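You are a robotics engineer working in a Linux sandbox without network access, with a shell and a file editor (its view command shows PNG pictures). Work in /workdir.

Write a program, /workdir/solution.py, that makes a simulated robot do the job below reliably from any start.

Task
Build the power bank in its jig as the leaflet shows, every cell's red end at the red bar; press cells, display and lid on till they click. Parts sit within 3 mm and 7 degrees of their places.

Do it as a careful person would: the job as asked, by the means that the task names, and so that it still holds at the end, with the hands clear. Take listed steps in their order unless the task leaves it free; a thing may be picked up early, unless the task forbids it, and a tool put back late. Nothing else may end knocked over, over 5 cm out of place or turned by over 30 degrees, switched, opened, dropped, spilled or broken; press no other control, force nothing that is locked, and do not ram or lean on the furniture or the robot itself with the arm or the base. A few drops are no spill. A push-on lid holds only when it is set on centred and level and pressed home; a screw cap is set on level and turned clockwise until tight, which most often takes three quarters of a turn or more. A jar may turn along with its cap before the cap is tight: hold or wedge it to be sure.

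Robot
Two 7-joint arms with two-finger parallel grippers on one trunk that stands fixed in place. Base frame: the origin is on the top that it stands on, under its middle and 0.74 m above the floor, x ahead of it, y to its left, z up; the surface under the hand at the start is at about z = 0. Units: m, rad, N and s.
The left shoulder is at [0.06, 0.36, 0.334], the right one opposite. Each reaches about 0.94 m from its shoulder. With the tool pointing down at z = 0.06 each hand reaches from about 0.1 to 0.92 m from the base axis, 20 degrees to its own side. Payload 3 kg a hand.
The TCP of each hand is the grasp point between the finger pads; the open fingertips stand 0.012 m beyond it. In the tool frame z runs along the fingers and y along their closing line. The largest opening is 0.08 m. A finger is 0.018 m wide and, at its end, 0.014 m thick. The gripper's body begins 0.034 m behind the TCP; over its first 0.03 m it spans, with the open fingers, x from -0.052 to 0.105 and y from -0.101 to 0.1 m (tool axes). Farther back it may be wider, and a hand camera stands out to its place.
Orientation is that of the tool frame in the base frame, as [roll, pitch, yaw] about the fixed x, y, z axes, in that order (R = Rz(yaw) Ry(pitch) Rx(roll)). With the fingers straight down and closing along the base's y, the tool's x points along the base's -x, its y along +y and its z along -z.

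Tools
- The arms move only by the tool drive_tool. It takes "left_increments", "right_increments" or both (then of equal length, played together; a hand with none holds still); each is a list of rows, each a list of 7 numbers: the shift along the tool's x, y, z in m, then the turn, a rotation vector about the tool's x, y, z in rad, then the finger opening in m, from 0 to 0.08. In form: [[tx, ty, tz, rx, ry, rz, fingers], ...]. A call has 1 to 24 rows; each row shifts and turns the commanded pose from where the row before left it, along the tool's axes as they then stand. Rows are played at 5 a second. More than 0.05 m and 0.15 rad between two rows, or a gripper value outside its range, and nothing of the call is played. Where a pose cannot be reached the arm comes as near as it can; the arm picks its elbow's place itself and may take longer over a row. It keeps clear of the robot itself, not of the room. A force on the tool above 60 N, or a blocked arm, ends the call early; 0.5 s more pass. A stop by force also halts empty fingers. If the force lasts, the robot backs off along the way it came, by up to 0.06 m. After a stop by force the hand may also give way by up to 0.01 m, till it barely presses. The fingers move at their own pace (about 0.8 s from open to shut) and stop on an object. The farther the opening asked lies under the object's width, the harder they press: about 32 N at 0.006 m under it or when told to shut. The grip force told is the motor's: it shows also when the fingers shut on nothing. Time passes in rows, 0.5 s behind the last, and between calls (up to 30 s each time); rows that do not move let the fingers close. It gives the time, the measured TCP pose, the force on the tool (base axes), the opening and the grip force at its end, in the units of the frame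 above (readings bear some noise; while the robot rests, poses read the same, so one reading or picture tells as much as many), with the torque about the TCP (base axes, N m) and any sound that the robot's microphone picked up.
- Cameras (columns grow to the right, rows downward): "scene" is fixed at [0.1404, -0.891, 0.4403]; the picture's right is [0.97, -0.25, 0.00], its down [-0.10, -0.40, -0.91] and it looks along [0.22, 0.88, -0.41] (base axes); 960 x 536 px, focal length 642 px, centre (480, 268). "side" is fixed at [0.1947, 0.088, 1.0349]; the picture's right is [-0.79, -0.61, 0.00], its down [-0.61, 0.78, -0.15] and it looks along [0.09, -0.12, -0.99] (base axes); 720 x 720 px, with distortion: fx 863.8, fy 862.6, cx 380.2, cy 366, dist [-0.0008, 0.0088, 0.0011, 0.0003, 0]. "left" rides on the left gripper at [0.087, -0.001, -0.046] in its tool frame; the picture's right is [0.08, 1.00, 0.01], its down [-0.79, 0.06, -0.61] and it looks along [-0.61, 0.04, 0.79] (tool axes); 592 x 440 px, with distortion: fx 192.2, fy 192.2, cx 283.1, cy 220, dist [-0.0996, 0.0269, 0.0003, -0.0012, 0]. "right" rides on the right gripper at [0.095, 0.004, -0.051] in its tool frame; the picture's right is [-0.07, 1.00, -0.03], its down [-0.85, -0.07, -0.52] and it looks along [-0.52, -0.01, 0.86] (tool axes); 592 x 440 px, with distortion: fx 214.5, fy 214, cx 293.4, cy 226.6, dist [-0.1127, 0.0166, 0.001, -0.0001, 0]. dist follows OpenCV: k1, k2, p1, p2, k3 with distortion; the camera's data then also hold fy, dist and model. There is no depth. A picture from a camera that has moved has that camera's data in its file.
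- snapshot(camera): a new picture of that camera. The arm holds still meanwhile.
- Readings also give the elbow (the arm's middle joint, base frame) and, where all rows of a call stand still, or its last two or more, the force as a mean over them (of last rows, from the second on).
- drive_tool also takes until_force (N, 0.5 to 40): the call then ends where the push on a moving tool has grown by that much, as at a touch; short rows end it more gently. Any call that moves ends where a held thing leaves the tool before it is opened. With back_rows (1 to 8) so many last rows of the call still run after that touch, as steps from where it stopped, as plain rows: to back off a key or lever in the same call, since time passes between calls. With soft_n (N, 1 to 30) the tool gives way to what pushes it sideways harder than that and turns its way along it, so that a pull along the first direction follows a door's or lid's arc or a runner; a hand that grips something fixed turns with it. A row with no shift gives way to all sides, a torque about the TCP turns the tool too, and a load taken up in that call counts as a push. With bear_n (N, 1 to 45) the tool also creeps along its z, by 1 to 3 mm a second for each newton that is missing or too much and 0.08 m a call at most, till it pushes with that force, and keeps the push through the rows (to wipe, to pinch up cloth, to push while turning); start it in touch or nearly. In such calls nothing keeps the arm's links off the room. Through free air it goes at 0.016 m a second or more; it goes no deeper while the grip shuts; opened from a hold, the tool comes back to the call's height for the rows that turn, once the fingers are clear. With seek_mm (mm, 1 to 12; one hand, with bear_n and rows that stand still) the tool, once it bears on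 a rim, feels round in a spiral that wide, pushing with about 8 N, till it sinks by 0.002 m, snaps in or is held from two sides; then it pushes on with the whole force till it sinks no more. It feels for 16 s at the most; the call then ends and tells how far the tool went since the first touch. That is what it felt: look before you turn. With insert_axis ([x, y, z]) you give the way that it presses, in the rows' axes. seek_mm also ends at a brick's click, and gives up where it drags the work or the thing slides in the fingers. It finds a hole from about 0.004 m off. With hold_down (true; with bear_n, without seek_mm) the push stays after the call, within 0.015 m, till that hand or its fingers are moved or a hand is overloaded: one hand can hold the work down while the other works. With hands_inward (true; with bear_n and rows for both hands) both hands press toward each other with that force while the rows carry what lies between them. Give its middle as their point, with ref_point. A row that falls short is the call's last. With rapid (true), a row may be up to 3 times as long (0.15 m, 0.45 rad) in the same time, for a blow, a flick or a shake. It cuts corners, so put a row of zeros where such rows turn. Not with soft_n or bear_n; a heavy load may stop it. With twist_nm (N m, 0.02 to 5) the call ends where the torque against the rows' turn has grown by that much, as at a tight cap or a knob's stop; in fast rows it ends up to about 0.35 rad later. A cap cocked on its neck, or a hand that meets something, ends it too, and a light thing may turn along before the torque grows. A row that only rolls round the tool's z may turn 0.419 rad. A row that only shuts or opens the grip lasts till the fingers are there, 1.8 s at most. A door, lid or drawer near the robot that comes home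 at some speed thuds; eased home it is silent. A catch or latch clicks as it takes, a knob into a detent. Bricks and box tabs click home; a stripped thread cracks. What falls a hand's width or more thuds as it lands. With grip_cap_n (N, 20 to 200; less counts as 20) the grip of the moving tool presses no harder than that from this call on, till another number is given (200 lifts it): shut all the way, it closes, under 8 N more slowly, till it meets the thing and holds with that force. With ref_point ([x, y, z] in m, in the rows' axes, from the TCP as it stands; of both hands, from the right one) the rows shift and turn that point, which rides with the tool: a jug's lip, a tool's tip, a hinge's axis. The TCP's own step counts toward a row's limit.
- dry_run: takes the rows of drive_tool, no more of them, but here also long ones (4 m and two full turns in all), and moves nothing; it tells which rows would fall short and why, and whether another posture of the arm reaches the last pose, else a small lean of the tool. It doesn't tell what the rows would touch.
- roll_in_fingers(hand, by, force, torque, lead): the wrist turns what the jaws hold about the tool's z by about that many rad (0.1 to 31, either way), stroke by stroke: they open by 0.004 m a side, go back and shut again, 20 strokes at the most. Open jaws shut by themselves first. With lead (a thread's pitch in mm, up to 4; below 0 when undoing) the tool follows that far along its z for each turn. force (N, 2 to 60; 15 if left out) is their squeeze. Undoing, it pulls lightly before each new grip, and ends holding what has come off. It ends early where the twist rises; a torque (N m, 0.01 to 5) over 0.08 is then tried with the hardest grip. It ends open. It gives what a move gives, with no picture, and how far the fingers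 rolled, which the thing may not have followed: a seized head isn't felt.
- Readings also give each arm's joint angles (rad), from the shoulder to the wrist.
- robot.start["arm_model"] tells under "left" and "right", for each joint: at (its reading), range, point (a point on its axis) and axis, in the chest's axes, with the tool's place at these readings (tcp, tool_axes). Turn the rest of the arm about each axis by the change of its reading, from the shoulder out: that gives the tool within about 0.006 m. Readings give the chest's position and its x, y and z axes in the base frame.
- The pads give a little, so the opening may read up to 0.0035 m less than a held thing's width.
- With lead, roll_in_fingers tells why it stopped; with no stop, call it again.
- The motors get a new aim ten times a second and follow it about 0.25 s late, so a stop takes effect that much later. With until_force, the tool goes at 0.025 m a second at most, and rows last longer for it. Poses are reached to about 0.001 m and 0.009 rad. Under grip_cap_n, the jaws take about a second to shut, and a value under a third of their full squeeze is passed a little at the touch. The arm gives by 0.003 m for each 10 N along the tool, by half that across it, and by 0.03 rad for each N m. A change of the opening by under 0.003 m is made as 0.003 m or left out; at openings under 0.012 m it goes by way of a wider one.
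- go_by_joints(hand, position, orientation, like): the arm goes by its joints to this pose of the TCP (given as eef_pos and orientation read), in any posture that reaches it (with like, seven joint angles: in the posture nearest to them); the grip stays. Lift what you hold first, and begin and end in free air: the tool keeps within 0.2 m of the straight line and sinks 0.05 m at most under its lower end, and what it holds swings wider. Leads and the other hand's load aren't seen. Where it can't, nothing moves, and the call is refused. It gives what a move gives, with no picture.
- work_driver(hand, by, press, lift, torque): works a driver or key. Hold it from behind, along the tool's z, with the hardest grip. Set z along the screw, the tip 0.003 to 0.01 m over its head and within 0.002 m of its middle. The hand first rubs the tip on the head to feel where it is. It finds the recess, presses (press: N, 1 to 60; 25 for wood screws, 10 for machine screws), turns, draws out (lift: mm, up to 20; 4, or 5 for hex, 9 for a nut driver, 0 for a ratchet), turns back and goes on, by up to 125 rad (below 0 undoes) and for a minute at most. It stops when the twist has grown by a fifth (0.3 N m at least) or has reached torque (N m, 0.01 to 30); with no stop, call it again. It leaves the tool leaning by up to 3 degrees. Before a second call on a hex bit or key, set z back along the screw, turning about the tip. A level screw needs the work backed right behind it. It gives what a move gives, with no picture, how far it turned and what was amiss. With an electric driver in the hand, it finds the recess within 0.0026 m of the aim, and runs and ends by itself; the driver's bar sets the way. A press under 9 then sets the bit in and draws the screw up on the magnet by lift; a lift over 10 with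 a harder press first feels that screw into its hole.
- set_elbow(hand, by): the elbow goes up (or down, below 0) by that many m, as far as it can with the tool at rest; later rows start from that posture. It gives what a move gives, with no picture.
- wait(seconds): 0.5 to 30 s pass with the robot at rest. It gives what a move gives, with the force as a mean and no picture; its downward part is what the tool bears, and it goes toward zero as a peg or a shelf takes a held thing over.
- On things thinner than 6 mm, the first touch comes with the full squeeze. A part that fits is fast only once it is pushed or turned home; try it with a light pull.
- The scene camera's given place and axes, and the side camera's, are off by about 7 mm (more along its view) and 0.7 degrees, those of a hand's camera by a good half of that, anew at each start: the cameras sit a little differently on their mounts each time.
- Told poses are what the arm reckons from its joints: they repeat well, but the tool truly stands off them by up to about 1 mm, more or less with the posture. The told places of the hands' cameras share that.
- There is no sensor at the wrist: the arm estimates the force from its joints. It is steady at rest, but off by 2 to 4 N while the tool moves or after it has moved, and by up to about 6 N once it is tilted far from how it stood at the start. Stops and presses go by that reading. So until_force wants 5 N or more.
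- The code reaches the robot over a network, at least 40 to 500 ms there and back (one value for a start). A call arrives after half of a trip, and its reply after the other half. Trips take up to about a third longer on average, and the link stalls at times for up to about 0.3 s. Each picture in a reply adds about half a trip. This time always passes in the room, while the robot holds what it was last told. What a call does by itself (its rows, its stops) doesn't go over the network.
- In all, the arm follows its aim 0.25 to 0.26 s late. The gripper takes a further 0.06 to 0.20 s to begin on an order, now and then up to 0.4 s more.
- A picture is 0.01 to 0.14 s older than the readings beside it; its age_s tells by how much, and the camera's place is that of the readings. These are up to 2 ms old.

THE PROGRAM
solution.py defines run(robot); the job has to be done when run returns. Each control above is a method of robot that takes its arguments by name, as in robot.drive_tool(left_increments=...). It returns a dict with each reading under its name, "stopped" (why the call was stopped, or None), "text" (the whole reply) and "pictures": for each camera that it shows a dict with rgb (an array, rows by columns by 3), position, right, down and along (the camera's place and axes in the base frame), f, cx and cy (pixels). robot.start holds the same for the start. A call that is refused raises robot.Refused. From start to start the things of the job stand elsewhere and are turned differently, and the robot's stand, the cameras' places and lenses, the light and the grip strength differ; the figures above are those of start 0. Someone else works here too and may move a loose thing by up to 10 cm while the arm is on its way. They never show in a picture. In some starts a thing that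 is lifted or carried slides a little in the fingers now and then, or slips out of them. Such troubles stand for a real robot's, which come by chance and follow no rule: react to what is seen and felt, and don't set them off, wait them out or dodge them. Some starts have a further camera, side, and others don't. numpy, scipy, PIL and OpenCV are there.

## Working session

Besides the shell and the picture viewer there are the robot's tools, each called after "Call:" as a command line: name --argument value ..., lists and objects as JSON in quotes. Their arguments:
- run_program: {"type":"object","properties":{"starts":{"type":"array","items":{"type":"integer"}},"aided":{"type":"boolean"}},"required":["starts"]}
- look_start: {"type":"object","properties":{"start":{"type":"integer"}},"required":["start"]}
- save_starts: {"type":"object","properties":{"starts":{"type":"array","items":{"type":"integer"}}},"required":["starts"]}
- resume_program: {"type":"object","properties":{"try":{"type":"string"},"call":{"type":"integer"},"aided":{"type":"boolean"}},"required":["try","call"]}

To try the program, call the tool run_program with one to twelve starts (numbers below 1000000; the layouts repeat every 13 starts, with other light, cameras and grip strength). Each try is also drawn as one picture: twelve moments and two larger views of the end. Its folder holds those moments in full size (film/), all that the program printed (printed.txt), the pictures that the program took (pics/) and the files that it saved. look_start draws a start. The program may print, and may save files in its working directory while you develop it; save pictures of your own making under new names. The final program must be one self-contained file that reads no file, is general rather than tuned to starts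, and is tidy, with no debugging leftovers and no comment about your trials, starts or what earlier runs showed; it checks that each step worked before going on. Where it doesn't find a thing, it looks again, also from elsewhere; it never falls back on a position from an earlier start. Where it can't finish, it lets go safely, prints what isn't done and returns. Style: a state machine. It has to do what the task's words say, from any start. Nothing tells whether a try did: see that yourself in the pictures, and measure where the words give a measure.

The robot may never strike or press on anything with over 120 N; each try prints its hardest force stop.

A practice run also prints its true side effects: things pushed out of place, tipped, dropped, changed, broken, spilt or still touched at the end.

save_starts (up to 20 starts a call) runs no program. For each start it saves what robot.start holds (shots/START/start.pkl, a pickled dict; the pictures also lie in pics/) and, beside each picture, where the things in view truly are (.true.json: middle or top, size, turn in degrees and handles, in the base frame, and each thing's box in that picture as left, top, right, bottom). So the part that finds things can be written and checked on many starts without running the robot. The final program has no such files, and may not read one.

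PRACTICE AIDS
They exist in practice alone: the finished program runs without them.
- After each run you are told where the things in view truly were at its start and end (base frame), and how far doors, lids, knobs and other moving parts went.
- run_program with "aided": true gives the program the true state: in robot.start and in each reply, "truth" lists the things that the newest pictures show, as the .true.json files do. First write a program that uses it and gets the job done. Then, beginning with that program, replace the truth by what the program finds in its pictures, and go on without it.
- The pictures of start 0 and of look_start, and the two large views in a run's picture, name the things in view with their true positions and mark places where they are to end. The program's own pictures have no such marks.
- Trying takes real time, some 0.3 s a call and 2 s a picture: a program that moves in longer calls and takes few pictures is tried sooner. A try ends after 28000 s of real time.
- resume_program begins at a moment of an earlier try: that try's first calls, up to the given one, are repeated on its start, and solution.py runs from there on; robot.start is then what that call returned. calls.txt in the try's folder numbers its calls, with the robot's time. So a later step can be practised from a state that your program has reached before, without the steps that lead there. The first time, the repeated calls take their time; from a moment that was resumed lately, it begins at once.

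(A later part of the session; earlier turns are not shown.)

```bash
cd /workdir && cat src/e_arm.py && cat src/a_head.py
```

```text
# ------------------------------------------------------------------------------------------ the arms

DOWN = pose(turn=np.pi * Y)     # fingers down, camera toward the robot
TIP = 12.0                      # from the TCP to the fingertips
WIDEST = 80.0
WRIST_MIDDLE, WRIST_RANGE = 0.785, 2.86
WRIST_BACK, WRIST_ASIDE = 207.0, 88.0
PLAIN_POSTURE = [0, 0, 0, 2.4, 0, 0.8, 0]
TOUCH = 6.0                     # N


def tool_pose(at, yaw=0.0, pitch=0.0):
    return pose(at, yaw * Z) @ DOWN @ pose(turn=pitch * Y)


def backed(tool, by):
    return tool @ pose(-by * Z)


class Setback(Exception):
    """Something didn't go as planned; the step is taken up again from a fresh look."""


class Arm:
    def __init__(self, robot, name):
        start = robot.start
        chest = pose(1000 * np.array(start["chest position"]))
        chest[:3, :3] = np.array(start["chest axes"]).T
        self.robot, self.name, self.rig = robot, name, Rig(start["arm_model"][name], chest)
        self.clicked = False
        self.read(start)
        self.aim, self.opening = self.told, min(self.gap, WIDEST)
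        self.shoulder = self.rig.joint_lines(self.joints)[1][1]
        self.side = np.sign(self.shoulder[1])
        self.looks = 0
        self.view(start["pictures"][name])

    def read(self, reply):
        def reading(key):
            return np.array(reply[f"{self.name}_{key}"], float)

        self.told = pose(1000 * reading("eef_pos"), Rotation.from_euler("xyz", reading("orientation")).as_rotvec())
        self.joints, self.force, self.gap = reading("joint angles"), reading("wrist_force"), 1000 * reading("finger_gap")
        self.text = reply.get("text", "")
        self.stopped = reply.get("stopped") or ("out of reach" if "out of reach" in self.text else None)
        self.clicked |= any(sound in str(reply.get("heard")) for sound in ("snap", "click"))

    @property
    def pose(self):
        return self.rig.true_pose(self.told, self.joints)

    def grips(self, width):
        return max(0.3, width - 4) < self.gap < width + 2.5

    @property
    def twisted(self):
        elbow_axis = self.rig.joint_lines(self.joints)[0][3]
        return np.abs(self.joints[[0, 2]]).max() > 1.6 or abs(elbow_axis[2]) > 0.45

    @property
    def open_air(self):
        return tool_pose((400, 280 * self.side, 330))

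    def lift_elbow(self):
        self.read(self.robot.set_elbow(hand=self.name, by=0.2))
        self.aim = self.told

    def untwist(self):
        """Brings the elbow back to the top, with the tool where it is."""
        self.read(self.robot.go_by_joints(hand=self.name, position=(self.told[:3, 3] / 1000).tolist(), like=PLAIN_POSTURE,
                                          orientation=Rotation.from_matrix(self.told[:3, :3]).as_euler("xyz").tolist()))
        self.aim = self.told

    def view(self, picture):
        """The camera's place is told more finely than the tool's, so the offset between the two is averaged."""
        view = View(picture, self.rig, self.joints, self.gap)
        self.looks += 1
        self.rig.camera = nudged(self.rig.camera, difference(inverse(self.told) @ view.told, self.rig.camera) / self.looks)
        return view

    def look(self):
        return self.view(self.robot.snapshot(camera=self.name)["pictures"][self.name])

    def eye_at(self, place, yaw, pitch, distance=0):
        """The tool pose from which the camera faces a place at this distance."""
        camera = tool_pose((0, 0, 0), yaw, pitch) @ self.rig.camera
        return tool_pose(place - carry(camera, distance * Z), yaw, pitch)

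    def easy_yaw(self, at):
        """The yaw at which the wrist is in the middle of its range."""
        return heading(at - self.shoulder) - self.side * WRIST_MIDDLE

    def coordinates(self, tool):
        """A tool pose as place, lean and the yaw to which the wrist has to be wound."""
        lean = turn_between(-Z, tool[:3, 2])
        easy = self.easy_yaw(tool[:3, 3])
        return np.r_[tool[:3, 3], lean, easy + wrapped(heading(-(pose(turn=-lean) @ tool)[:3, 0]) - easy)]

    def span(self, tool):
        """How far the wrist is from the shoulder with the elbow at the top."""
        x, y, z = (backed(tool, WRIST_BACK)[:3, 3] - self.shoulder) @ tool[:3, :3]
        return np.hypot(np.hypot(x, y) - WRIST_ASIDE, z)

    def strain(self, tool):
        """How awkward a pose is for the arm; over 1 it is out of the question."""
        wound = abs(self.coordinates(tool)[6] - self.easy_yaw(tool[:3, 3])) / (WRIST_RANGE - 0.25)
        return max(wound, abs(self.span(tool) - 445) / 260, (50 - self.side * tool[1, 3]) / 320) ** 3

    def between(self, start, stops, stride, turn=0.14):
        """Poses that lead from start through the stops, at most stride and turn apart."""
        poses = []
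        for a, b in itertools.pairwise(map(self.coordinates, [start, *stops])):
            way = b - a
            count = max(np.linalg.norm(way[:3]) / stride, (np.linalg.norm(way[3:6]) + abs(way[6])) / turn)
            for at in np.linspace(a, b, int(np.ceil(count - 1e-6)) + 1)[1:]:
                poses.append(pose(at[:3], at[3:6]) @ tool_pose((0, 0, 0), at[6]))
        return poses

    def rows(self, poses):
        """The rows that lead through the poses, rounded as the robot rounds them, and where they end."""
        rows, aim = [], self.aim
        for target in poses:
            row = np.r_[difference(inverse(aim) @ target, np.eye(4)), self.opening]
            rows.append((row / (1000, 1000, 1000, 1, 1, 1, 1000)).round(4).tolist())
            aim = aim @ pose(1000 * np.array(rows[-1][:3]), rows[-1][3:6])
        return {f"{self.name}_increments": rows}, aim

    def reaches(self, *stops):
        poses = self.between(self.aim, stops, 900, 2.0) or [self.aim]
        return not any("fall short" in key for key in self.robot.dry_run(**self.rows(poses[:24])[0]))

    def feel(self, *stops, stride=45, opening=None, rest=0, **options):
        """Drives through the stops and rests for so many rows. Returns why it was stopped, if it was."""
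        if opening is not None:
            self.opening = float(np.clip(opening, 0, WIDEST))
        poses = self.between(self.aim, stops, stride)
        poses += [stops[-1] if stops else self.aim] * max(rest, not poses)
        for first in range(0, len(poses), 24):
            rows, self.aim = self.rows(poses[first:first + 24])
            self.read(self.robot.drive_tool(**rows, **options))
            if "on the row's line" in self.text:
                way = unit(poses[-1][:3, 3] - poses[0][:3, 3])
                self.aim = pose(way * dot(way, difference(self.pose, self.aim)[:3])) @ self.aim
            elif self.stopped or "bear_n" in options:
                self.aim = self.pose
            if self.stopped:
                break
        return self.stopped

    def drive(self, *stops, **options):
        if self.feel(*stops, **options):
            raise Setback(f"the {self.name} arm was stopped: {self.stopped}")

    def home_in(self, target, points, tolerance, tries=4):
        """Comes down on a pose till these points of the tool are within tolerance of their places, seen from above.

        The arm leaves out tiny steps, so each try starts with a hop.
        """
        for attempt in range(tries):
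            self.drive(nudged(target, np.array([0, 0, 5, 0, 0, 0.025])), raised(target, 2.5), target, rest=1)
            off = np.linalg.norm((carry(self.pose, points) - carry(target, points))[:, :2], axis=1).max()
            self.aim = nudged(self.aim, difference(self.pose, target) * (1 if off > 0.8 else 0.5))
            if off < tolerance:
                return
        if off > 2:
            raise Setback(f"the {self.name} arm doesn't get to its place")
"""Builds the power bank in its jig with two arms and their hand cameras.

Lengths are in mm and angles in rad, except where the robot is spoken to. A pose is a 4 x 4 matrix.
A part's own axes are those of the finished power bank: x from the cells toward the board,
y toward the red bar, z up.
"""
import functools
import itertools
from collections import namedtuple

import cv2
import numpy as np
from scipy.spatial.transform import Rotation

X, Y, Z = np.eye(3)
CORNERS = np.array(list(itertools.product((False, True), repeat=3)))


# ---------------------------------------------------------------------------------------- geometry

def pose(at=(0, 0, 0), turn=(0, 0, 0)):
    T = np.eye(4)
    T[:3, :3] = Rotation.from_rotvec(np.array(turn, float)).as_matrix()
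    T[:3, 3] = at
    return T


def inverse(T):
    return np.linalg.inv(T)


def carry(T, points):
    return np.asarray(points) @ T[:3, :3].T + T[:3, 3]


def nudged(T, step):
    """T shifted by step[:3] and turned about its own origin by step[3:], both in base axes."""
    out = pose(turn=step[3:]) @ T
    out[:3, 3] = T[:3, 3] + step[:3]
    return out


def difference(T, origin):
    """The step that nudges origin into T."""
    turn = Rotation.from_matrix(T[:3, :3] @ origin[:3, :3].T).as_rotvec()
    return np.r_[T[:3, 3] - origin[:3, 3], turn]


def raised(T, by):
    return pose(by * Z) @ T


def unit(v):
    return v / np.maximum(np.linalg.norm(v, axis=-1, keepdims=True), 1e-12)


def dot(a, b):
    return (a * b).sum(-1)


def wrapped(angle):
    return (angle + np.pi) % (2 * np.pi) - np.pi


def heading(v):
    return np.arctan2(v[1], v[0])


def angle_between(a, b):
    return np.arccos(np.clip(dot(unit(a), unit(b)), -1, 1))


def turn_between(a, b):
    return unit(np.cross(a, b)) * angle_between(a, b)
```

```bash
cd /workdir && sed -n 1,330p src/g_job.py
```

```text
# ------------------------------------------------------------------------------------------- the job

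# Places of the camera for the left hand (x, y, yaw, pitch); those of the right hand mirror them.
OVERVIEW = [(370, 370, 0, 0.45), (370, 210, 0, 0.45), (370, 50, 0, 0.45), (220, 20, -0.9, 0.45),
            (200, 130, -0.6, 0.55), (300, 250, 0, 0.58), (300, 380, 0, 0.58)]
ORBIT = [(0.5, 0), (0.5, 0.5), (-0.5, 0.5), (-0.5, 0), (-1.5, 0), (-1.5, 0.5), (-2.5, 0.3), (-2.5, 0)]
CLOSE_UP = [(0, -50), (0, 50), (1, 40), (1, -30), (2, -50), (2, 50)]    # quarter turns, place along the jig
OVERVIEW_HEIGHT = 260
HEIGHTS = (70, 140, 230, 330)   # at which a hand may cross the bench
NEAR = np.array([0.1, 0.1, 0.1, 3])     # poses whose columns differ by less count as one
# Where a part is tried in its seat, one place after another.
PECKS = [(0, 0), (0, -0.7), (0, 0.7), (0.7, 0), (-0.7, 0), (0.7, -0.7), (-0.7, 0.7), (0.7, 0.7), (-0.7, -0.7),
         (0, -1.6), (0, 1.6), (1.6, 0), (-1.6, 0)]
STAND_OFF = 100     # from where a hand comes straight at a part that the other one holds
FIRMEST = 46    # N
PATIENCE = 22   # fresh starts and setbacks that one step may take


def squared(hold, grip, scale):
    """A part's pose in tool axes once the pads have turned it square and pushed it to the middle."""
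    across = hold[:3, :3] @ grip.across
    pivot = carry(hold, scale * np.array(grip.at) + 3 * grip.side)
    return pose(pivot * (1, 0, 1), turn_between(across, np.sign(across[1]) * Y)) @ pose(-pivot) @ hold


def nearest_same(kind, target, to):
    """Of the poses that leave a part as it is at the target, the one that is turned least from another."""
    if kind in ("cell", "button", "reflector"):
        axis = 1 if kind == "cell" else 2
        return nudged(to, np.r_[target[:3, 3] - to[:3, 3], turn_between(to[:3, axis], target[:3, axis])])
    return min((target @ same for same in SAME.get(kind, SPINS[:1])), key=lambda T: np.linalg.norm(difference(T, to)[3:]))


class Job:
    """The state machine: each state is a method that returns the next one."""

    def __init__(self, robot):
        self.robot = robot
        self.arms = [Arm(robot, name) for name in ("right", "left")]
        self.bench = Bench(self.arms)
        self.steps = list(STEPS)
        self.part = self.move = self.hold = self.aside = self.lost = None
        self.effort = self.pecks = self.presses = self.mishaps = 0
        self.felt_home = self.looked_under = False
        self.tried = []

    def run(self):
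        state = self.start
        while state:
            try:
                state = state()
            except (Setback, self.robot.Refused) as trouble:
                print(f"Setback: {trouble}")
                self.effort += 1
                last = state in (self.give_up, self.finish)
                state = None if last else self.recover if self.effort < PATIENCE else self.give_up

    # Getting about

    def arc(self, start, goal, height, outward):
        """Stops from one pose to another at some height: straight up and across, or out along the fingers and round."""
        legs = []
        for end in (start, goal):
            away = -end[:3, 2] if outward else Z
            free = pose(away / away[2] * max(0, self.bench.level + HEIGHTS[0] - end[2, 3])) @ end
            ahead = np.clip(440 - backed(free, WRIST_BACK)[0, 3], 0, outward)
            legs.append([end, free, pose((ahead, 0, max(0, self.bench.level + height - free[2, 3]))) @ free])
        return legs[0][1:] + legs[1][::-1]

    def way(self, arm, goal, then=None):
        """Stops that take the hand and what it holds to a pose, clear of everything; None if there are none."""
        points = hand_points(arm.opening)
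        held = self.part if self.hold is not None and arm is self.arm else None
        if held:
            points = np.r_[points, carry(self.hold, skin(held.scale * held.shape.solids, 8))]
        hands = [hand_at(other.aim, other.gap) for other in self.arms if other is not arm]

        def room(tool):
            return self.bench.clearance(carry(tool, points), held, hands)

        for outward in (0, 170, 70):
            for height in HEIGHTS:
                stops = self.arc(arm.aim, goal, height, outward)
                needed = min(8, room(stops[0]) - 1)
                if all(room(tool) > needed for tool in arm.between(stops[0], stops[1:-1], 30, 0.25)):
                    if arm.reaches(*stops, *([] if then is None else self.arc(goal, then, HEIGHTS[0], outward))):
                        return stops
                    break
        return None

    def go(self, goal, arm=None, **options):
        arm = arm or self.arm
        stops = self.way(arm, goal)
        if not stops:
            raise Setback(f"the {arm.name} hand has no clear way")
        arm.drive(*stops[:-1], *arm.between(stops[-2], [goal], 8)[-5:], stride=45 if self.hold is None else 30, **options)
        if np.linalg.norm(difference(arm.pose, goal) * (1, 1, 1, 100, 100, 100)) > 5:
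            arm.aim = arm.pose
            arm.drive(goal, **options)

    def park(self, arm):
        place = tool_pose((370, 460 * arm.side, 380), -arm.side * np.pi / 2)
        if np.linalg.norm(difference(arm.aim, place)) > 5:
            self.go(place, arm)

    def unwind(self, arm):
        """Gets an arm out of a cramped posture: the hand into the open, then the joints back to plain."""
        for _ in range(8):
            if stops := self.way(arm, arm.open_air):
                arm.drive(*stops)
                return arm.untwist()
            arm.lift_elbow()
            arm.feel(pose(25 * unit(difference(arm.open_air, arm.aim)[:3] * (1, 1, 0)) + 8 * Z) @ arm.aim, until_force=2 * TOUCH)
        raise Setback(f"the {arm.name} arm is cramped")

    def use(self, arm):
        self.park(self.arms[arm is self.arms[0]])
        self.arm = arm
        if arm.twisted:
            self.unwind(arm)

    def look_from(self, eye, yaw, pitch=0.4):
        """A picture from a place, or from as near to it as the hand gets."""
        arm = self.arm
        inward = unit((300 * X - eye) * (1, 1, 0))
        for higher, aside, turn in itertools.product((0, 50, 120), (0, 40, 80, 140), (0, 0.8, -0.8, 1.6, -1.6)):
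            tool = arm.eye_at(eye + higher * Z + aside * inward, yaw + turn, pitch)
            if arm.strain(tool) < 1 and arm.span(tool) > 215 and self.bench.clearance(carry(tool, hand_points(WIDEST))) > 8:
                if stops := self.way(arm, tool):
                    arm.drive(*stops, rest=1)
                    return arm.look()
        raise Setback("no place to look from")

    def look_round(self, place, yaw):
        """Pictures of a place from both sides."""
        side = carry(pose(turn=yaw * Z), 70 * Y)
        eyes = [np.r_[place[:2], self.bench.level + 145] + way * side for way in (1, -1)]
        return [self.look_from(eye, yaw) for eye in sorted(eyes, key=lambda eye: np.linalg.norm(eye - self.arm.aim[:3, 3]))]

    def look_over(self, place, radius, height, pitch):
        """Pictures of a place from four sides, by the nearer hand."""
        self.use(max(self.arms, key=lambda arm: arm.side * place[1] + 100 * (arm is self.arm)))
        return [self.look_from(place + (*aside, height), self.arm.easy_yaw(place), pitch) for aside in circle(radius)[::3]]

    # What the states share

    @property
    def step(self):
        return self.steps[0]

    @property
    def base(self):
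        return next(thing for thing in self.bench.parts if thing.kind == self.step.base)

    @property
    def seat(self):
        if self.aside is not None:
            return self.aside
        return self.base.pose @ pose(self.bench.scale * np.array(self.step.at))

    @property
    def seated_tool(self):
        """The tool's pose when the part that it holds is in its seat."""
        return nearest_same(self.part.kind, self.seat, self.move.place @ self.hold) @ inverse(self.hold)

    @property
    def yaw(self):
        return self.arm.coordinates(self.arm.aim)[6]

    def overview(self, arm):
        """Pictures of the arm's half of the bench, from other places at each new attempt."""
        self.use(arm)
        shift = np.r_[circle(30)[5 * self.effort % 12], -40] if self.bench.jig else 0
        return [self.look_from(np.array([x, y * arm.side, OVERVIEW_HEIGHT]) + shift, yaw * arm.side, pitch)
                for x, y, yaw, pitch in OVERVIEW]

    def refit_assembly(self, views):
        """The shell has some play in the jig and takes the other parts along; the board has some of its own."""
        for thing in self.bench.built:
            if thing.kind in ("shell", "board"):
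                before = thing.pose
                fit(thing, views, stiffness((0.3, 0.3, 0.01), (1e-4, 1e-4, 0.005)), others=self.bench.parts, reaches=(2, 1.5, 1.5))
                for other in self.bench.built[1:] if thing.kind == "shell" else ():
                    other.pose = thing.pose @ inverse(before) @ other.pose

    def sight(self, part, views, span):
        """Fits a resting part to fresh pictures. Tells whether they, and the newest above all, bear it out."""
        others, expected, rated = self.bench.parts, part.pose, []
        for reach, count in ((span, 5), (3.5 * span, 10)):
            part.pose = expected
            slide(part, views, lattice((reach, count), (reach, count), (span / 2, 1), (0, 0), (0, 0), (span / 80, 1)), others)
            if span > 1:
                fit(part, views, stiffness((3, 3, 3), (0.1, 0.1, 0.1)), others=others, reaches=(3, 2))
                slide_lengthwise(part, views, others)
            fit(part, views, stiffness((3, 3, 3), (0.1, 0.1, 0.1)), others=others, reaches=(3, 2, 1.5))
            part.pose = levelled(part)
            fit(part, views, stiffness((3, 3, 3), (1e-4, 1e-4, 0.1)), others=others, reaches=(1.5, 1.5))
            rated.append((min(agreement(part, views, others)[0], 2 * agreement(part, views[-1:], others)[0]), part.pose))
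            if rated[0][0] > 0.65:
                break
        share, part.pose = rated[-1] if rated[-1][0] > rated[0][0] + 0.1 else rated[0]
        part.pose = self.bench.rested(part)
        return share > 0.4

    def trace(self, lost, views, within):
        """Adds a lost part to the loose ones, if the pictures show it and a close look bears that out."""
        bench = self.bench
        for _ in range(3):
            found = bench.missing(lost.kind) and bench.find_stray(lost, views, within)
            if not found:
                return
            if sure := bench.find_stray(found, self.look_over(found.middle, 55, 105, 0.1), 25):
                return bench.loose.append(sure)
            bench.doubted += [found, found]

    def off_seat(self, part):
        """How far a part's corners are from their places, sideways and upward."""
        off = part.corners() - part.at(nearest_same(part.kind, self.seat, part.pose)).corners()
        return np.linalg.norm(off[:, :2], axis=1).max(), off[:, 2].max()

    def in_seat(self, part):
        sideways, upward = self.off_seat(part)
        return sideways < 2.5 and upward < (9 if part.kind == "cell" else 3.5 if part.kind in PRESSES else 2.2)

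    def moves(self, part):
        if part.fallen:
            return rescues(self.bench, self.arms, part, self.seat)
        return moves(self.bench, self.arms, part, self.seat, LEANS if self.aside is None else ROUGH_LEANS)

    def choose_move(self):
        """Picks the best way to take the part to its seat that hasn't just gone wrong. Tells whether there is one."""
        for move in self.moves(self.part):
            if not any(move.arm is old.arm and np.allclose(move.pick / NEAR, old.pick / NEAR, atol=1) for old in self.tried):
                self.use(move.arm)
                if self.way(move.arm, move.pick, then=move.place):
                    self.move = move
                    self.tried.append(move)
                    return True
        return False

    def measure_hold(self):
        """Looks at the part in the fingers. A small one counts as slid only once it has touched too soon."""
        if not self.holding():
            raise Setback(f"the {self.part.kind} isn't in the fingers")
        view = self.arm.look()
        steady, slid = (self.part.at(view.tool @ self.hold) for _ in range(2))
        axes, lever = view.tool[:3, :3], slid.pose[:3, 3] - carry(view.tool, (TIP - 3) * Z)
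        fit(steady, [view], stiffness((0.4, 0.3, 0.01), (1e-4, 1e-4, 0.01), axes), reaches=(1.5, 1.5))
        slide(slid, [view], np.array([np.r_[np.cross(turn * axes[:, 1], lever) - (down + 2) * Z, turn * axes[:, 1]]
                                      for down, turn in lattice((6, 12), (min(0.2, 10 / slid.radius), 8))]))
        fit(slid, [view], stiffness((0.4, 0.3, 1), (1e-4, 0.03, 0.01), axes), reaches=(2, 1.5, 1.5))
        plain = agreement(slid, [view])[0] > max(agreement(steady, [view])[0] + 0.2, 0.45)
        self.part.pose = (slid if plain and (self.pecks or slid.radius > 90) else steady).pose
        self.hold = inverse(view.tool) @ self.part.pose

    def holding(self):
        return self.hold is not None and self.arm.grips(self.width)

    @property
    def width(self):
        return self.part.scale * self.move.grip.width

    @property
    def bite(self):
        """How far the part reaches in between the fingers."""
        grip, shape = self.move.grip, self.part.shape
        return self.part.scale * max((corner - grip.at) @ grip.side for corner in (shape.low, shape.high))

    def let_go(self):
        arm = self.arm
        self.part.pose, self.hold = arm.pose @ self.hold, None
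        arm.drive(opening=max(self.width, arm.gap) + 2 * LET_GO, rest=2)
        arm.drive(raised(arm.aim, 6), raised(arm.aim, 22), stride=6)

    @property
    def clicked(self):
        return any(arm.clicked for arm in self.arms)

    def bear_down(self):
        """Pushes ever harder, without drifting sideways, till a step after the click or up to the firmest push."""
        arm, start = self.arm, self.arm.pose
        for _ in range(20):
            clicked, step = self.clicked, np.clip((FIRMEST - arm.force[2]) / 6, 1.2, 2.5)
            stopped = arm.feel(pose((*difference(start, arm.pose)[:2] / 2, -step)) @ arm.aim, stride=1.3)
            skids = np.linalg.norm(difference(start, arm.pose)[:2]) > 3
            if stopped or skids or arm.force[2] > (10 if clicked else FIRMEST):
                return

    def take_over(self, move, hand):
        """Closes the fingers on the part that another hand holds out. Returns the part's pose in their axes."""
        arm, part = move.arm, Thing(self.part.kind, self.part.pose, self.part.scale)
        planned, views = part.pose, []
        self.go(backed(move.pick, STAND_OFF), arm, opening=opening_for(move.grip, part.scale), rest=2)
        for back in (45, 12, 8):
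            views.append(arm.look())
            fit(part, views, stiffness((1.2, 1.2, 1.2), (0.015, 0.015, 0.015)), planned, [hand], (3, 2, 1.5))
            pick = nudged(move.pick, difference(part.pose @ inverse(planned) @ move.pick, move.pick) * (1, 1, 1, 0, 0, 0))
            arm.drive(backed(pick, back), stride=12, rest=2)
        arm.feel(pick, stride=2, until_force=TOUCH + 2)
        arm.drive(opening=0, rest=2)
        if not arm.grips(part.scale * move.grip.width):
            raise Setback(f"the other hand didn't close on the {part.kind}")
        return squared(nearest_same(part.kind, inverse(arm.look().tool) @ part.pose, move.hold), move.grip, part.scale)

    def choose_aside(self):
        """Picks a free place for the part in hand; a fallen one goes back where it lay. Tells whether there is one."""
        if self.part.fallen:
            self.move = self.move._replace(place=self.move.pick)
        places = [self.move.pick @ self.hold] if self.part.fallen else self.bench.free_places(self.part)
        for self.aside in itertools.islice(places, 8):
            if self.way(self.arm, raised(self.seated_tool, 20)):
                return True
        self.aside = None
        return False

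    def lose(self, why="isn't where it was"):
        """Strikes off the part in hand, so that it is looked for afresh."""
        self.bench.loose = [thing for thing in self.bench.loose if thing is not self.part]
        self.lost = self.part
        return Setback(f"the {self.part.kind} {why}")

    # The states

    def start(self):
        for arm in self.arms:
            x, y, z = arm.aim[:3, 3]
            arm.drive(raised(arm.aim, max(0, 330 - z)), tool_pose((410, y, 340)), opening=WIDEST)
```

```bash
cd /workdir && sed -n 330,600p src/g_job.py
```

```text
            arm.drive(raised(arm.aim, max(0, 330 - z)), tool_pose((410, y, 340)), opening=WIDEST)
        return self.survey

    def survey(self):
        bench, views, rigs = self.bench, [], [arm.rig for arm in self.arms]
        for arm in self.arms:
            views += self.overview(arm)
            for yaw, pitch in ORBIT:
                arm.drive(arm.eye_at(310 * X, yaw * arm.side, pitch, 240), rest=1)
                views.append(arm.look())
            balance_colours(arm.rig, views)
        calibrate_by_landmarks(views, rigs)
        bench.plan = Plan(views, bench.level + 10)
        bench.find_fixtures(bench.plan)
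        bench.loose = []
        bench.find_jig(bench.plan)
        if not bench.jig:
            raise Setback("the jig isn't in sight")
        calibrate_by_edges([bench.jig], views, rigs)
        bench.measure()
        bench.find_parts(bench.plan)
        for arm in self.arms[::-1]:
            self.use(arm)
            for quarters, along in CLOSE_UP:
                tool = tool_pose(bench.jig.place((along, 0, 62)), heading(bench.jig.pose[:3, 1]) - arm.side * quarters * np.pi / 2)
                views.append(self.look_from(carry(tool, arm.rig.camera[:3, 3]), arm.coordinates(tool)[6], 0))
        calibrate_by_edges([thing for thing in bench.parts if thing.kind in ("jig", "shell", "lid", "board")], views, rigs)
        bench.measure()
        for thing in bench.parts:
            thing.pose = levelled(thing)
        return self.next_step

    def next_step(self):
        bench, self.aside, self.felt_home = self.bench, None, False
        self.effort += 1
        if not self.steps or self.effort > PATIENCE:
            return self.give_up if self.steps else self.finish
        wanted = [thing for thing in bench.loose if thing.kind == self.step.kind]
        if self.lost or not wanted:
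            return self.search if self.lost else self.search_widely
        for self.part in filter(self.in_seat, wanted):
            if self.presses < 2:
                return self.check
        for self.part in bench.in_the_way(wanted[0].at(self.seat)):
            if self.part not in wanted:
                return self.make_room
            wanted = [self.part]
        for self.part in sorted(wanted, key=lambda thing: next((move.cost for move in self.moves(thing)), 99)):
            if self.choose_move():
                return self.approach
        return self.make_room

    def make_room(self):
        """Lays a part that is in the way or hard to grip on a free place; failing that, a thing that crowds it."""
        bench, wanted, seat = self.bench, self.part, self.seat

        def suits(thing):
            tools = [(move.arm, thing.pose @ inverse(self.part.pose) @ move.pick) for move in picks]
            reached = any(arm.strain(tool) < 0.7 and bench.clearance(carry(tool, HAND_SKIN)) > 1 for arm, tool in tools)
            return reached and (thing.kind != self.step.kind or any(moves(bench, self.arms, thing, seat, LEANS[:3])))

        gaps = {thing: thing.distances(wanted.corners()).min() for thing in bench.loose
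                if thing.kind in STABLE and not thing.fallen}
        for self.part in sorted(gaps, key=lambda thing: (thing is not wanted, gaps[thing])):
            picks = gaps[self.part] < 35 and list(itertools.islice(moves(bench, self.arms, self.part, None, ROUGH_LEANS), 10))
            for self.aside in itertools.islice(bench.free_places(self.part, suits), 6 if picks else 0):
                if self.choose_move():
                    return self.approach
        self.part, self.aside, self.tried, self.presses = wanted, None, [], 0
        raise self.lose("lies where no hand gets at it")

    def search(self):
        """Looks for a lost part round the place where it was last seen."""
        bench, lost, self.lost = self.bench, self.lost, None
        views = self.look_over(np.r_[lost.middle[:2], bench.level], 75, 200, 0.4)
        bench.forget_moved(views)
        self.trace(lost, views, 190)
        bench.find_parts(Plan(views, bench.level + 10))
        return self.search_widely if bench.missing(self.step.kind) else self.next_step

    def search_widely(self):
        """Looks for a missing part all over the bench. One that hasn't been seen at all may lie under the lid."""
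        bench, kind = self.bench, self.step.kind
        bench.plan = Plan([view for arm in self.arms for view in self.overview(arm)], bench.level + 10)
        bench.loose = [thing for thing in bench.loose if agreement(thing, bench.plan.views, bench.parts)[0] > 0.25]
        bench.find_parts(bench.plan)
        lid = next((thing for thing in bench.loose if thing.kind == "lid" and not self.looked_under), None)
        seen = self.part is not None and self.part.kind == kind
        if seen or not lid:
            self.trace(self.part if seen else Thing(kind, raised(self.seat, 50), bench.scale), bench.plan.views, np.inf)
        if any(thing.kind == kind for thing in bench.loose):
            return self.next_step
        if lid:
            self.part, self.lost, self.looked_under = lid, Thing(kind, lid.pose, bench.scale), True
            return self.make_room
        bench.doubted, self.looked_under = [], False
        raise Setback(f"no {kind} is in sight")

    def approach(self):
        arm, part, planned = self.arm, self.part, self.part.pose

        def confirmed_pick(span):
            expected = part.at(part.pose)
            if not self.sight(part, views, span):
                self.bench.doubted.append(expected)
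                raise self.lose()
            return nearest_same(part.kind, part.pose, planned) @ inverse(planned) @ self.move.pick

        views = self.look_round(part.middle, arm.coordinates(self.move.pick)[6])
        back = self.bite + 4
        self.go(backed(confirmed_pick(4), back + 3), opening=opening_for(self.move.grip, part.scale), rest=2)
        views.append(arm.look())
        self.move = self.move._replace(pick=confirmed_pick(1))
        arm.home_in(backed(self.move.pick, back), [TIP * Z], 0.8)
        return self.grasp

    def grasp(self):
        arm, part, move = self.arm, self.part, self.move
        arm.feel(backed(move.pick, min(0, self.bite - 2)), stride=min(3, self.bite + 0.5), until_force=TOUCH + 2)
        if np.linalg.norm(difference(arm.pose, move.pick)[:3]) > 2:
            raise self.lose("has something beside it that the fingers met")
        arm.drive(opening=0, rest=2)
        tool = arm.look().tool
        self.hold = squared(nearest_same(part.kind, inverse(tool) @ part.pose, move.hold), move.grip, part.scale)
        if not self.holding():
            raise Setback(f"the fingers didn't close on the {part.kind}")
        self.pecks = self.presses = self.mishaps = 0
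        arm.drive(raised(arm.aim, 16), stride=4)
        return self.bring

    def bring(self):
        if self.part.fallen and self.aside is None:
            return self.hand_over
        self.go(raised(self.seated_tool, self.step.entry + 15 if self.aside is None else 20), rest=1)
        self.measure_hold()
        return self.insert if self.aside is None else self.lay_aside

    def hand_over(self):
        """A part that had fallen over is held out to the other hand, which takes it by its top."""
        giver, part = self.arm, self.part
        taker = leaver = self.arms[giver is self.arms[0]]
        self.go(self.move.place, rest=2)
        self.measure_hold()
        try:
            for move in takeovers(self.bench, taker, part, self.seat, self.move._replace(place=giver.pose)):
                if (stops := self.way(taker, backed(move.pick, STAND_OFF))) and taker.reaches(*stops, move.pick):
                    self.hold = self.take_over(move, hand_at(giver.pose, giver.gap))
                    self.arm, self.move, part.shape, leaver = taker, move, SHAPES[part.kind], giver
                    return self.bring
            raise Setback(f"the other hand doesn't get at the {part.kind}")
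        finally:
            leaver.feel(opening=leaver.gap + 3 * LET_GO, rest=2)
            leaver.feel(backed(leaver.aim, 10), backed(leaver.aim, STAND_OFF), stride=15)
            self.park(leaver)

    def lay_aside(self):
        self.arm.drive(raised(self.seated_tool, 6), stride=5)
        self.arm.feel(raised(self.seated_tool, -2), stride=1, until_force=TOUCH)
        self.let_go()
        return self.next_step

    def insert(self):
        """Lowers the part till it touches. If that is too soon, it is lifted and tried a little to one side."""
        arm, part, step = self.arm, self.part, self.step
        tool = pose(self.seat[:3, :2] @ PECKS[self.pecks % len(PECKS)]) @ raised(self.seated_tool, self.move.drop)
        depth = max(step.entry * part.scale - self.move.drop, 0) + 1.5
        over = raised(tool, depth)
        arm.home_in(over, part.at(self.hold).corners(), 0.4)
        for force in (TOUCH, 2 * TOUCH):
            arm.feel(raised(arm.aim, tool[2, 3] - force / TOUCH - arm.aim[2, 3]), stride=1.5, rest=1, until_force=force)
            left = arm.pose[2, 3] - tool[2, 3]
            if left < step.slack or left < 0.55 * depth and (self.pecks > 8 or self.clicked):
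                self.let_go()
                part.pose, self.felt_home = nearest_same(part.kind, self.seat, part.pose), left < 2.5
                return self.press if part.kind in PRESSES else self.check
            if left > 0.55 * depth:
                break
        arm.drive(raised(arm.aim, over[2, 3] - arm.aim[2, 3]), stride=3)
        self.pecks += 1
        if self.pecks % 5 == 0:
            raise Setback(f"the {part.kind} doesn't go in")
        return self.bring

    def press(self):
        """Presses the part till it clicks, if it rests no higher than one that is set on well."""
        arm, part = self.arm, self.part
        self.presses += 1
        for at, gap in PRESSES[part.kind]:
            tool = min((tool_pose(carry(self.seat, part.scale * np.array(at)) + TIP * Z, heading(way * self.seat[:3, 0]))
                        for way in (1, -1)), key=lambda tool: abs(arm.coordinates(tool)[6] - self.yaw) + 9 * (arm.strain(tool) > 1))
            arm.drive(opening=gap, rest=1)
            self.go(raised(tool, 14))
            touched = arm.feel(raised(tool, -5), stride=2, until_force=TOUCH)
            if touched and self.in_seat(part.at(raised(self.seat, arm.pose[2, 3] - tool[2, 3] - 1))):
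                self.bear_down()
            left = arm.pose[2, 3] - tool[2, 3]
            arm.drive(raised(tool, max(left, 9)), raised(tool, 25), stride=7)
            self.felt_home = -2.5 < left < 2.8 and (self.clicked or self.presses > 1 and left < 0.5)
            if self.felt_home and left < 1.3:
                break
        return self.check

    def check(self):
        """Sees whether the part sits in its place. One that was felt to go home needs less proof."""
        part, bench = self.part, self.bench
        views = self.look_round((self.seat[:3, 3] + bench.jig.middle) / 2, self.yaw)
        self.refit_assembly(views)
        part.pose = seat = nearest_same(part.kind, self.seat, part.pose)
        fit(part, views, stiffness((0.5, 0.5, 0.3), (0.01, 0.01, 0.01)), others=bench.parts, reaches=(2, 1.5, 1.5))
        sunk = part.kind in ("cell", "port plate")
        if agreement(part, views, bench.parts)[0] < (0.55 if not self.felt_home else 0.15 if sunk else SURE):
            part.pose = raised(seat, 3)
            if not self.sight(part, views, 6):
                raise self.lose()
        if not self.in_seat(part):
            raise self.lose("sits askew")
        if part.kind in PRESSES and not self.felt_home:
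            return self.press if self.presses < 2 else self.next_step
        has_play = part.kind in ("shell", "board")
        part.pose = pose((*part.pose[:2, 3], seat[2, 3]), heading(part.pose[:3, 0]) * Z) if has_play else seat
        bench.loose.remove(part)
        bench.built.append(part)
        self.steps.pop(0)
        self.effort, self.presses, self.tried = 0, 0, []
        for arm in self.arms:
            arm.clicked = False
        return self.next_step

    def recover(self):
        """Gets clear after a setback and finds the state to go on from."""
        arm = self.arm
        if self.hold is not None and not self.holding():
            self.let_go()
            if self.aside is None and self.off_seat(self.part)[0] < 8:
                return self.check
            self.lose()
        arm.feel(raised(arm.aim, 20), stride=5)
        if not self.way(arm, arm.open_air):
            self.unwind(arm)
        self.use(arm)
        if self.hold is None:
            return self.next_step if self.bench.loose or self.bench.built else self.survey
        if self.aside is None and self.pecks:
            self.refit_assembly(self.look_round(self.bench.jig.middle, self.yaw))
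        self.mishaps += 1
        if self.mishaps % 3 == 0 and (self.part.kind in STABLE or self.part.fallen):
            self.choose_aside()
        return self.bring

    def give_up(self):
        print("Not done:", ", ".join(step.kind for step in self.steps))
        if self.holding():
            if self.choose_aside():
                self.go(raised(self.seated_tool, 20))
            self.arm.feel(raised(self.arm.aim, self.bench.level + TIP - self.arm.aim[2, 3]), stride=1.5, until_force=TOUCH)
            self.let_go()
        return self.finish

    def finish(self):
        self.park(self.arm)


def run(robot):
    Job(robot).run()
```

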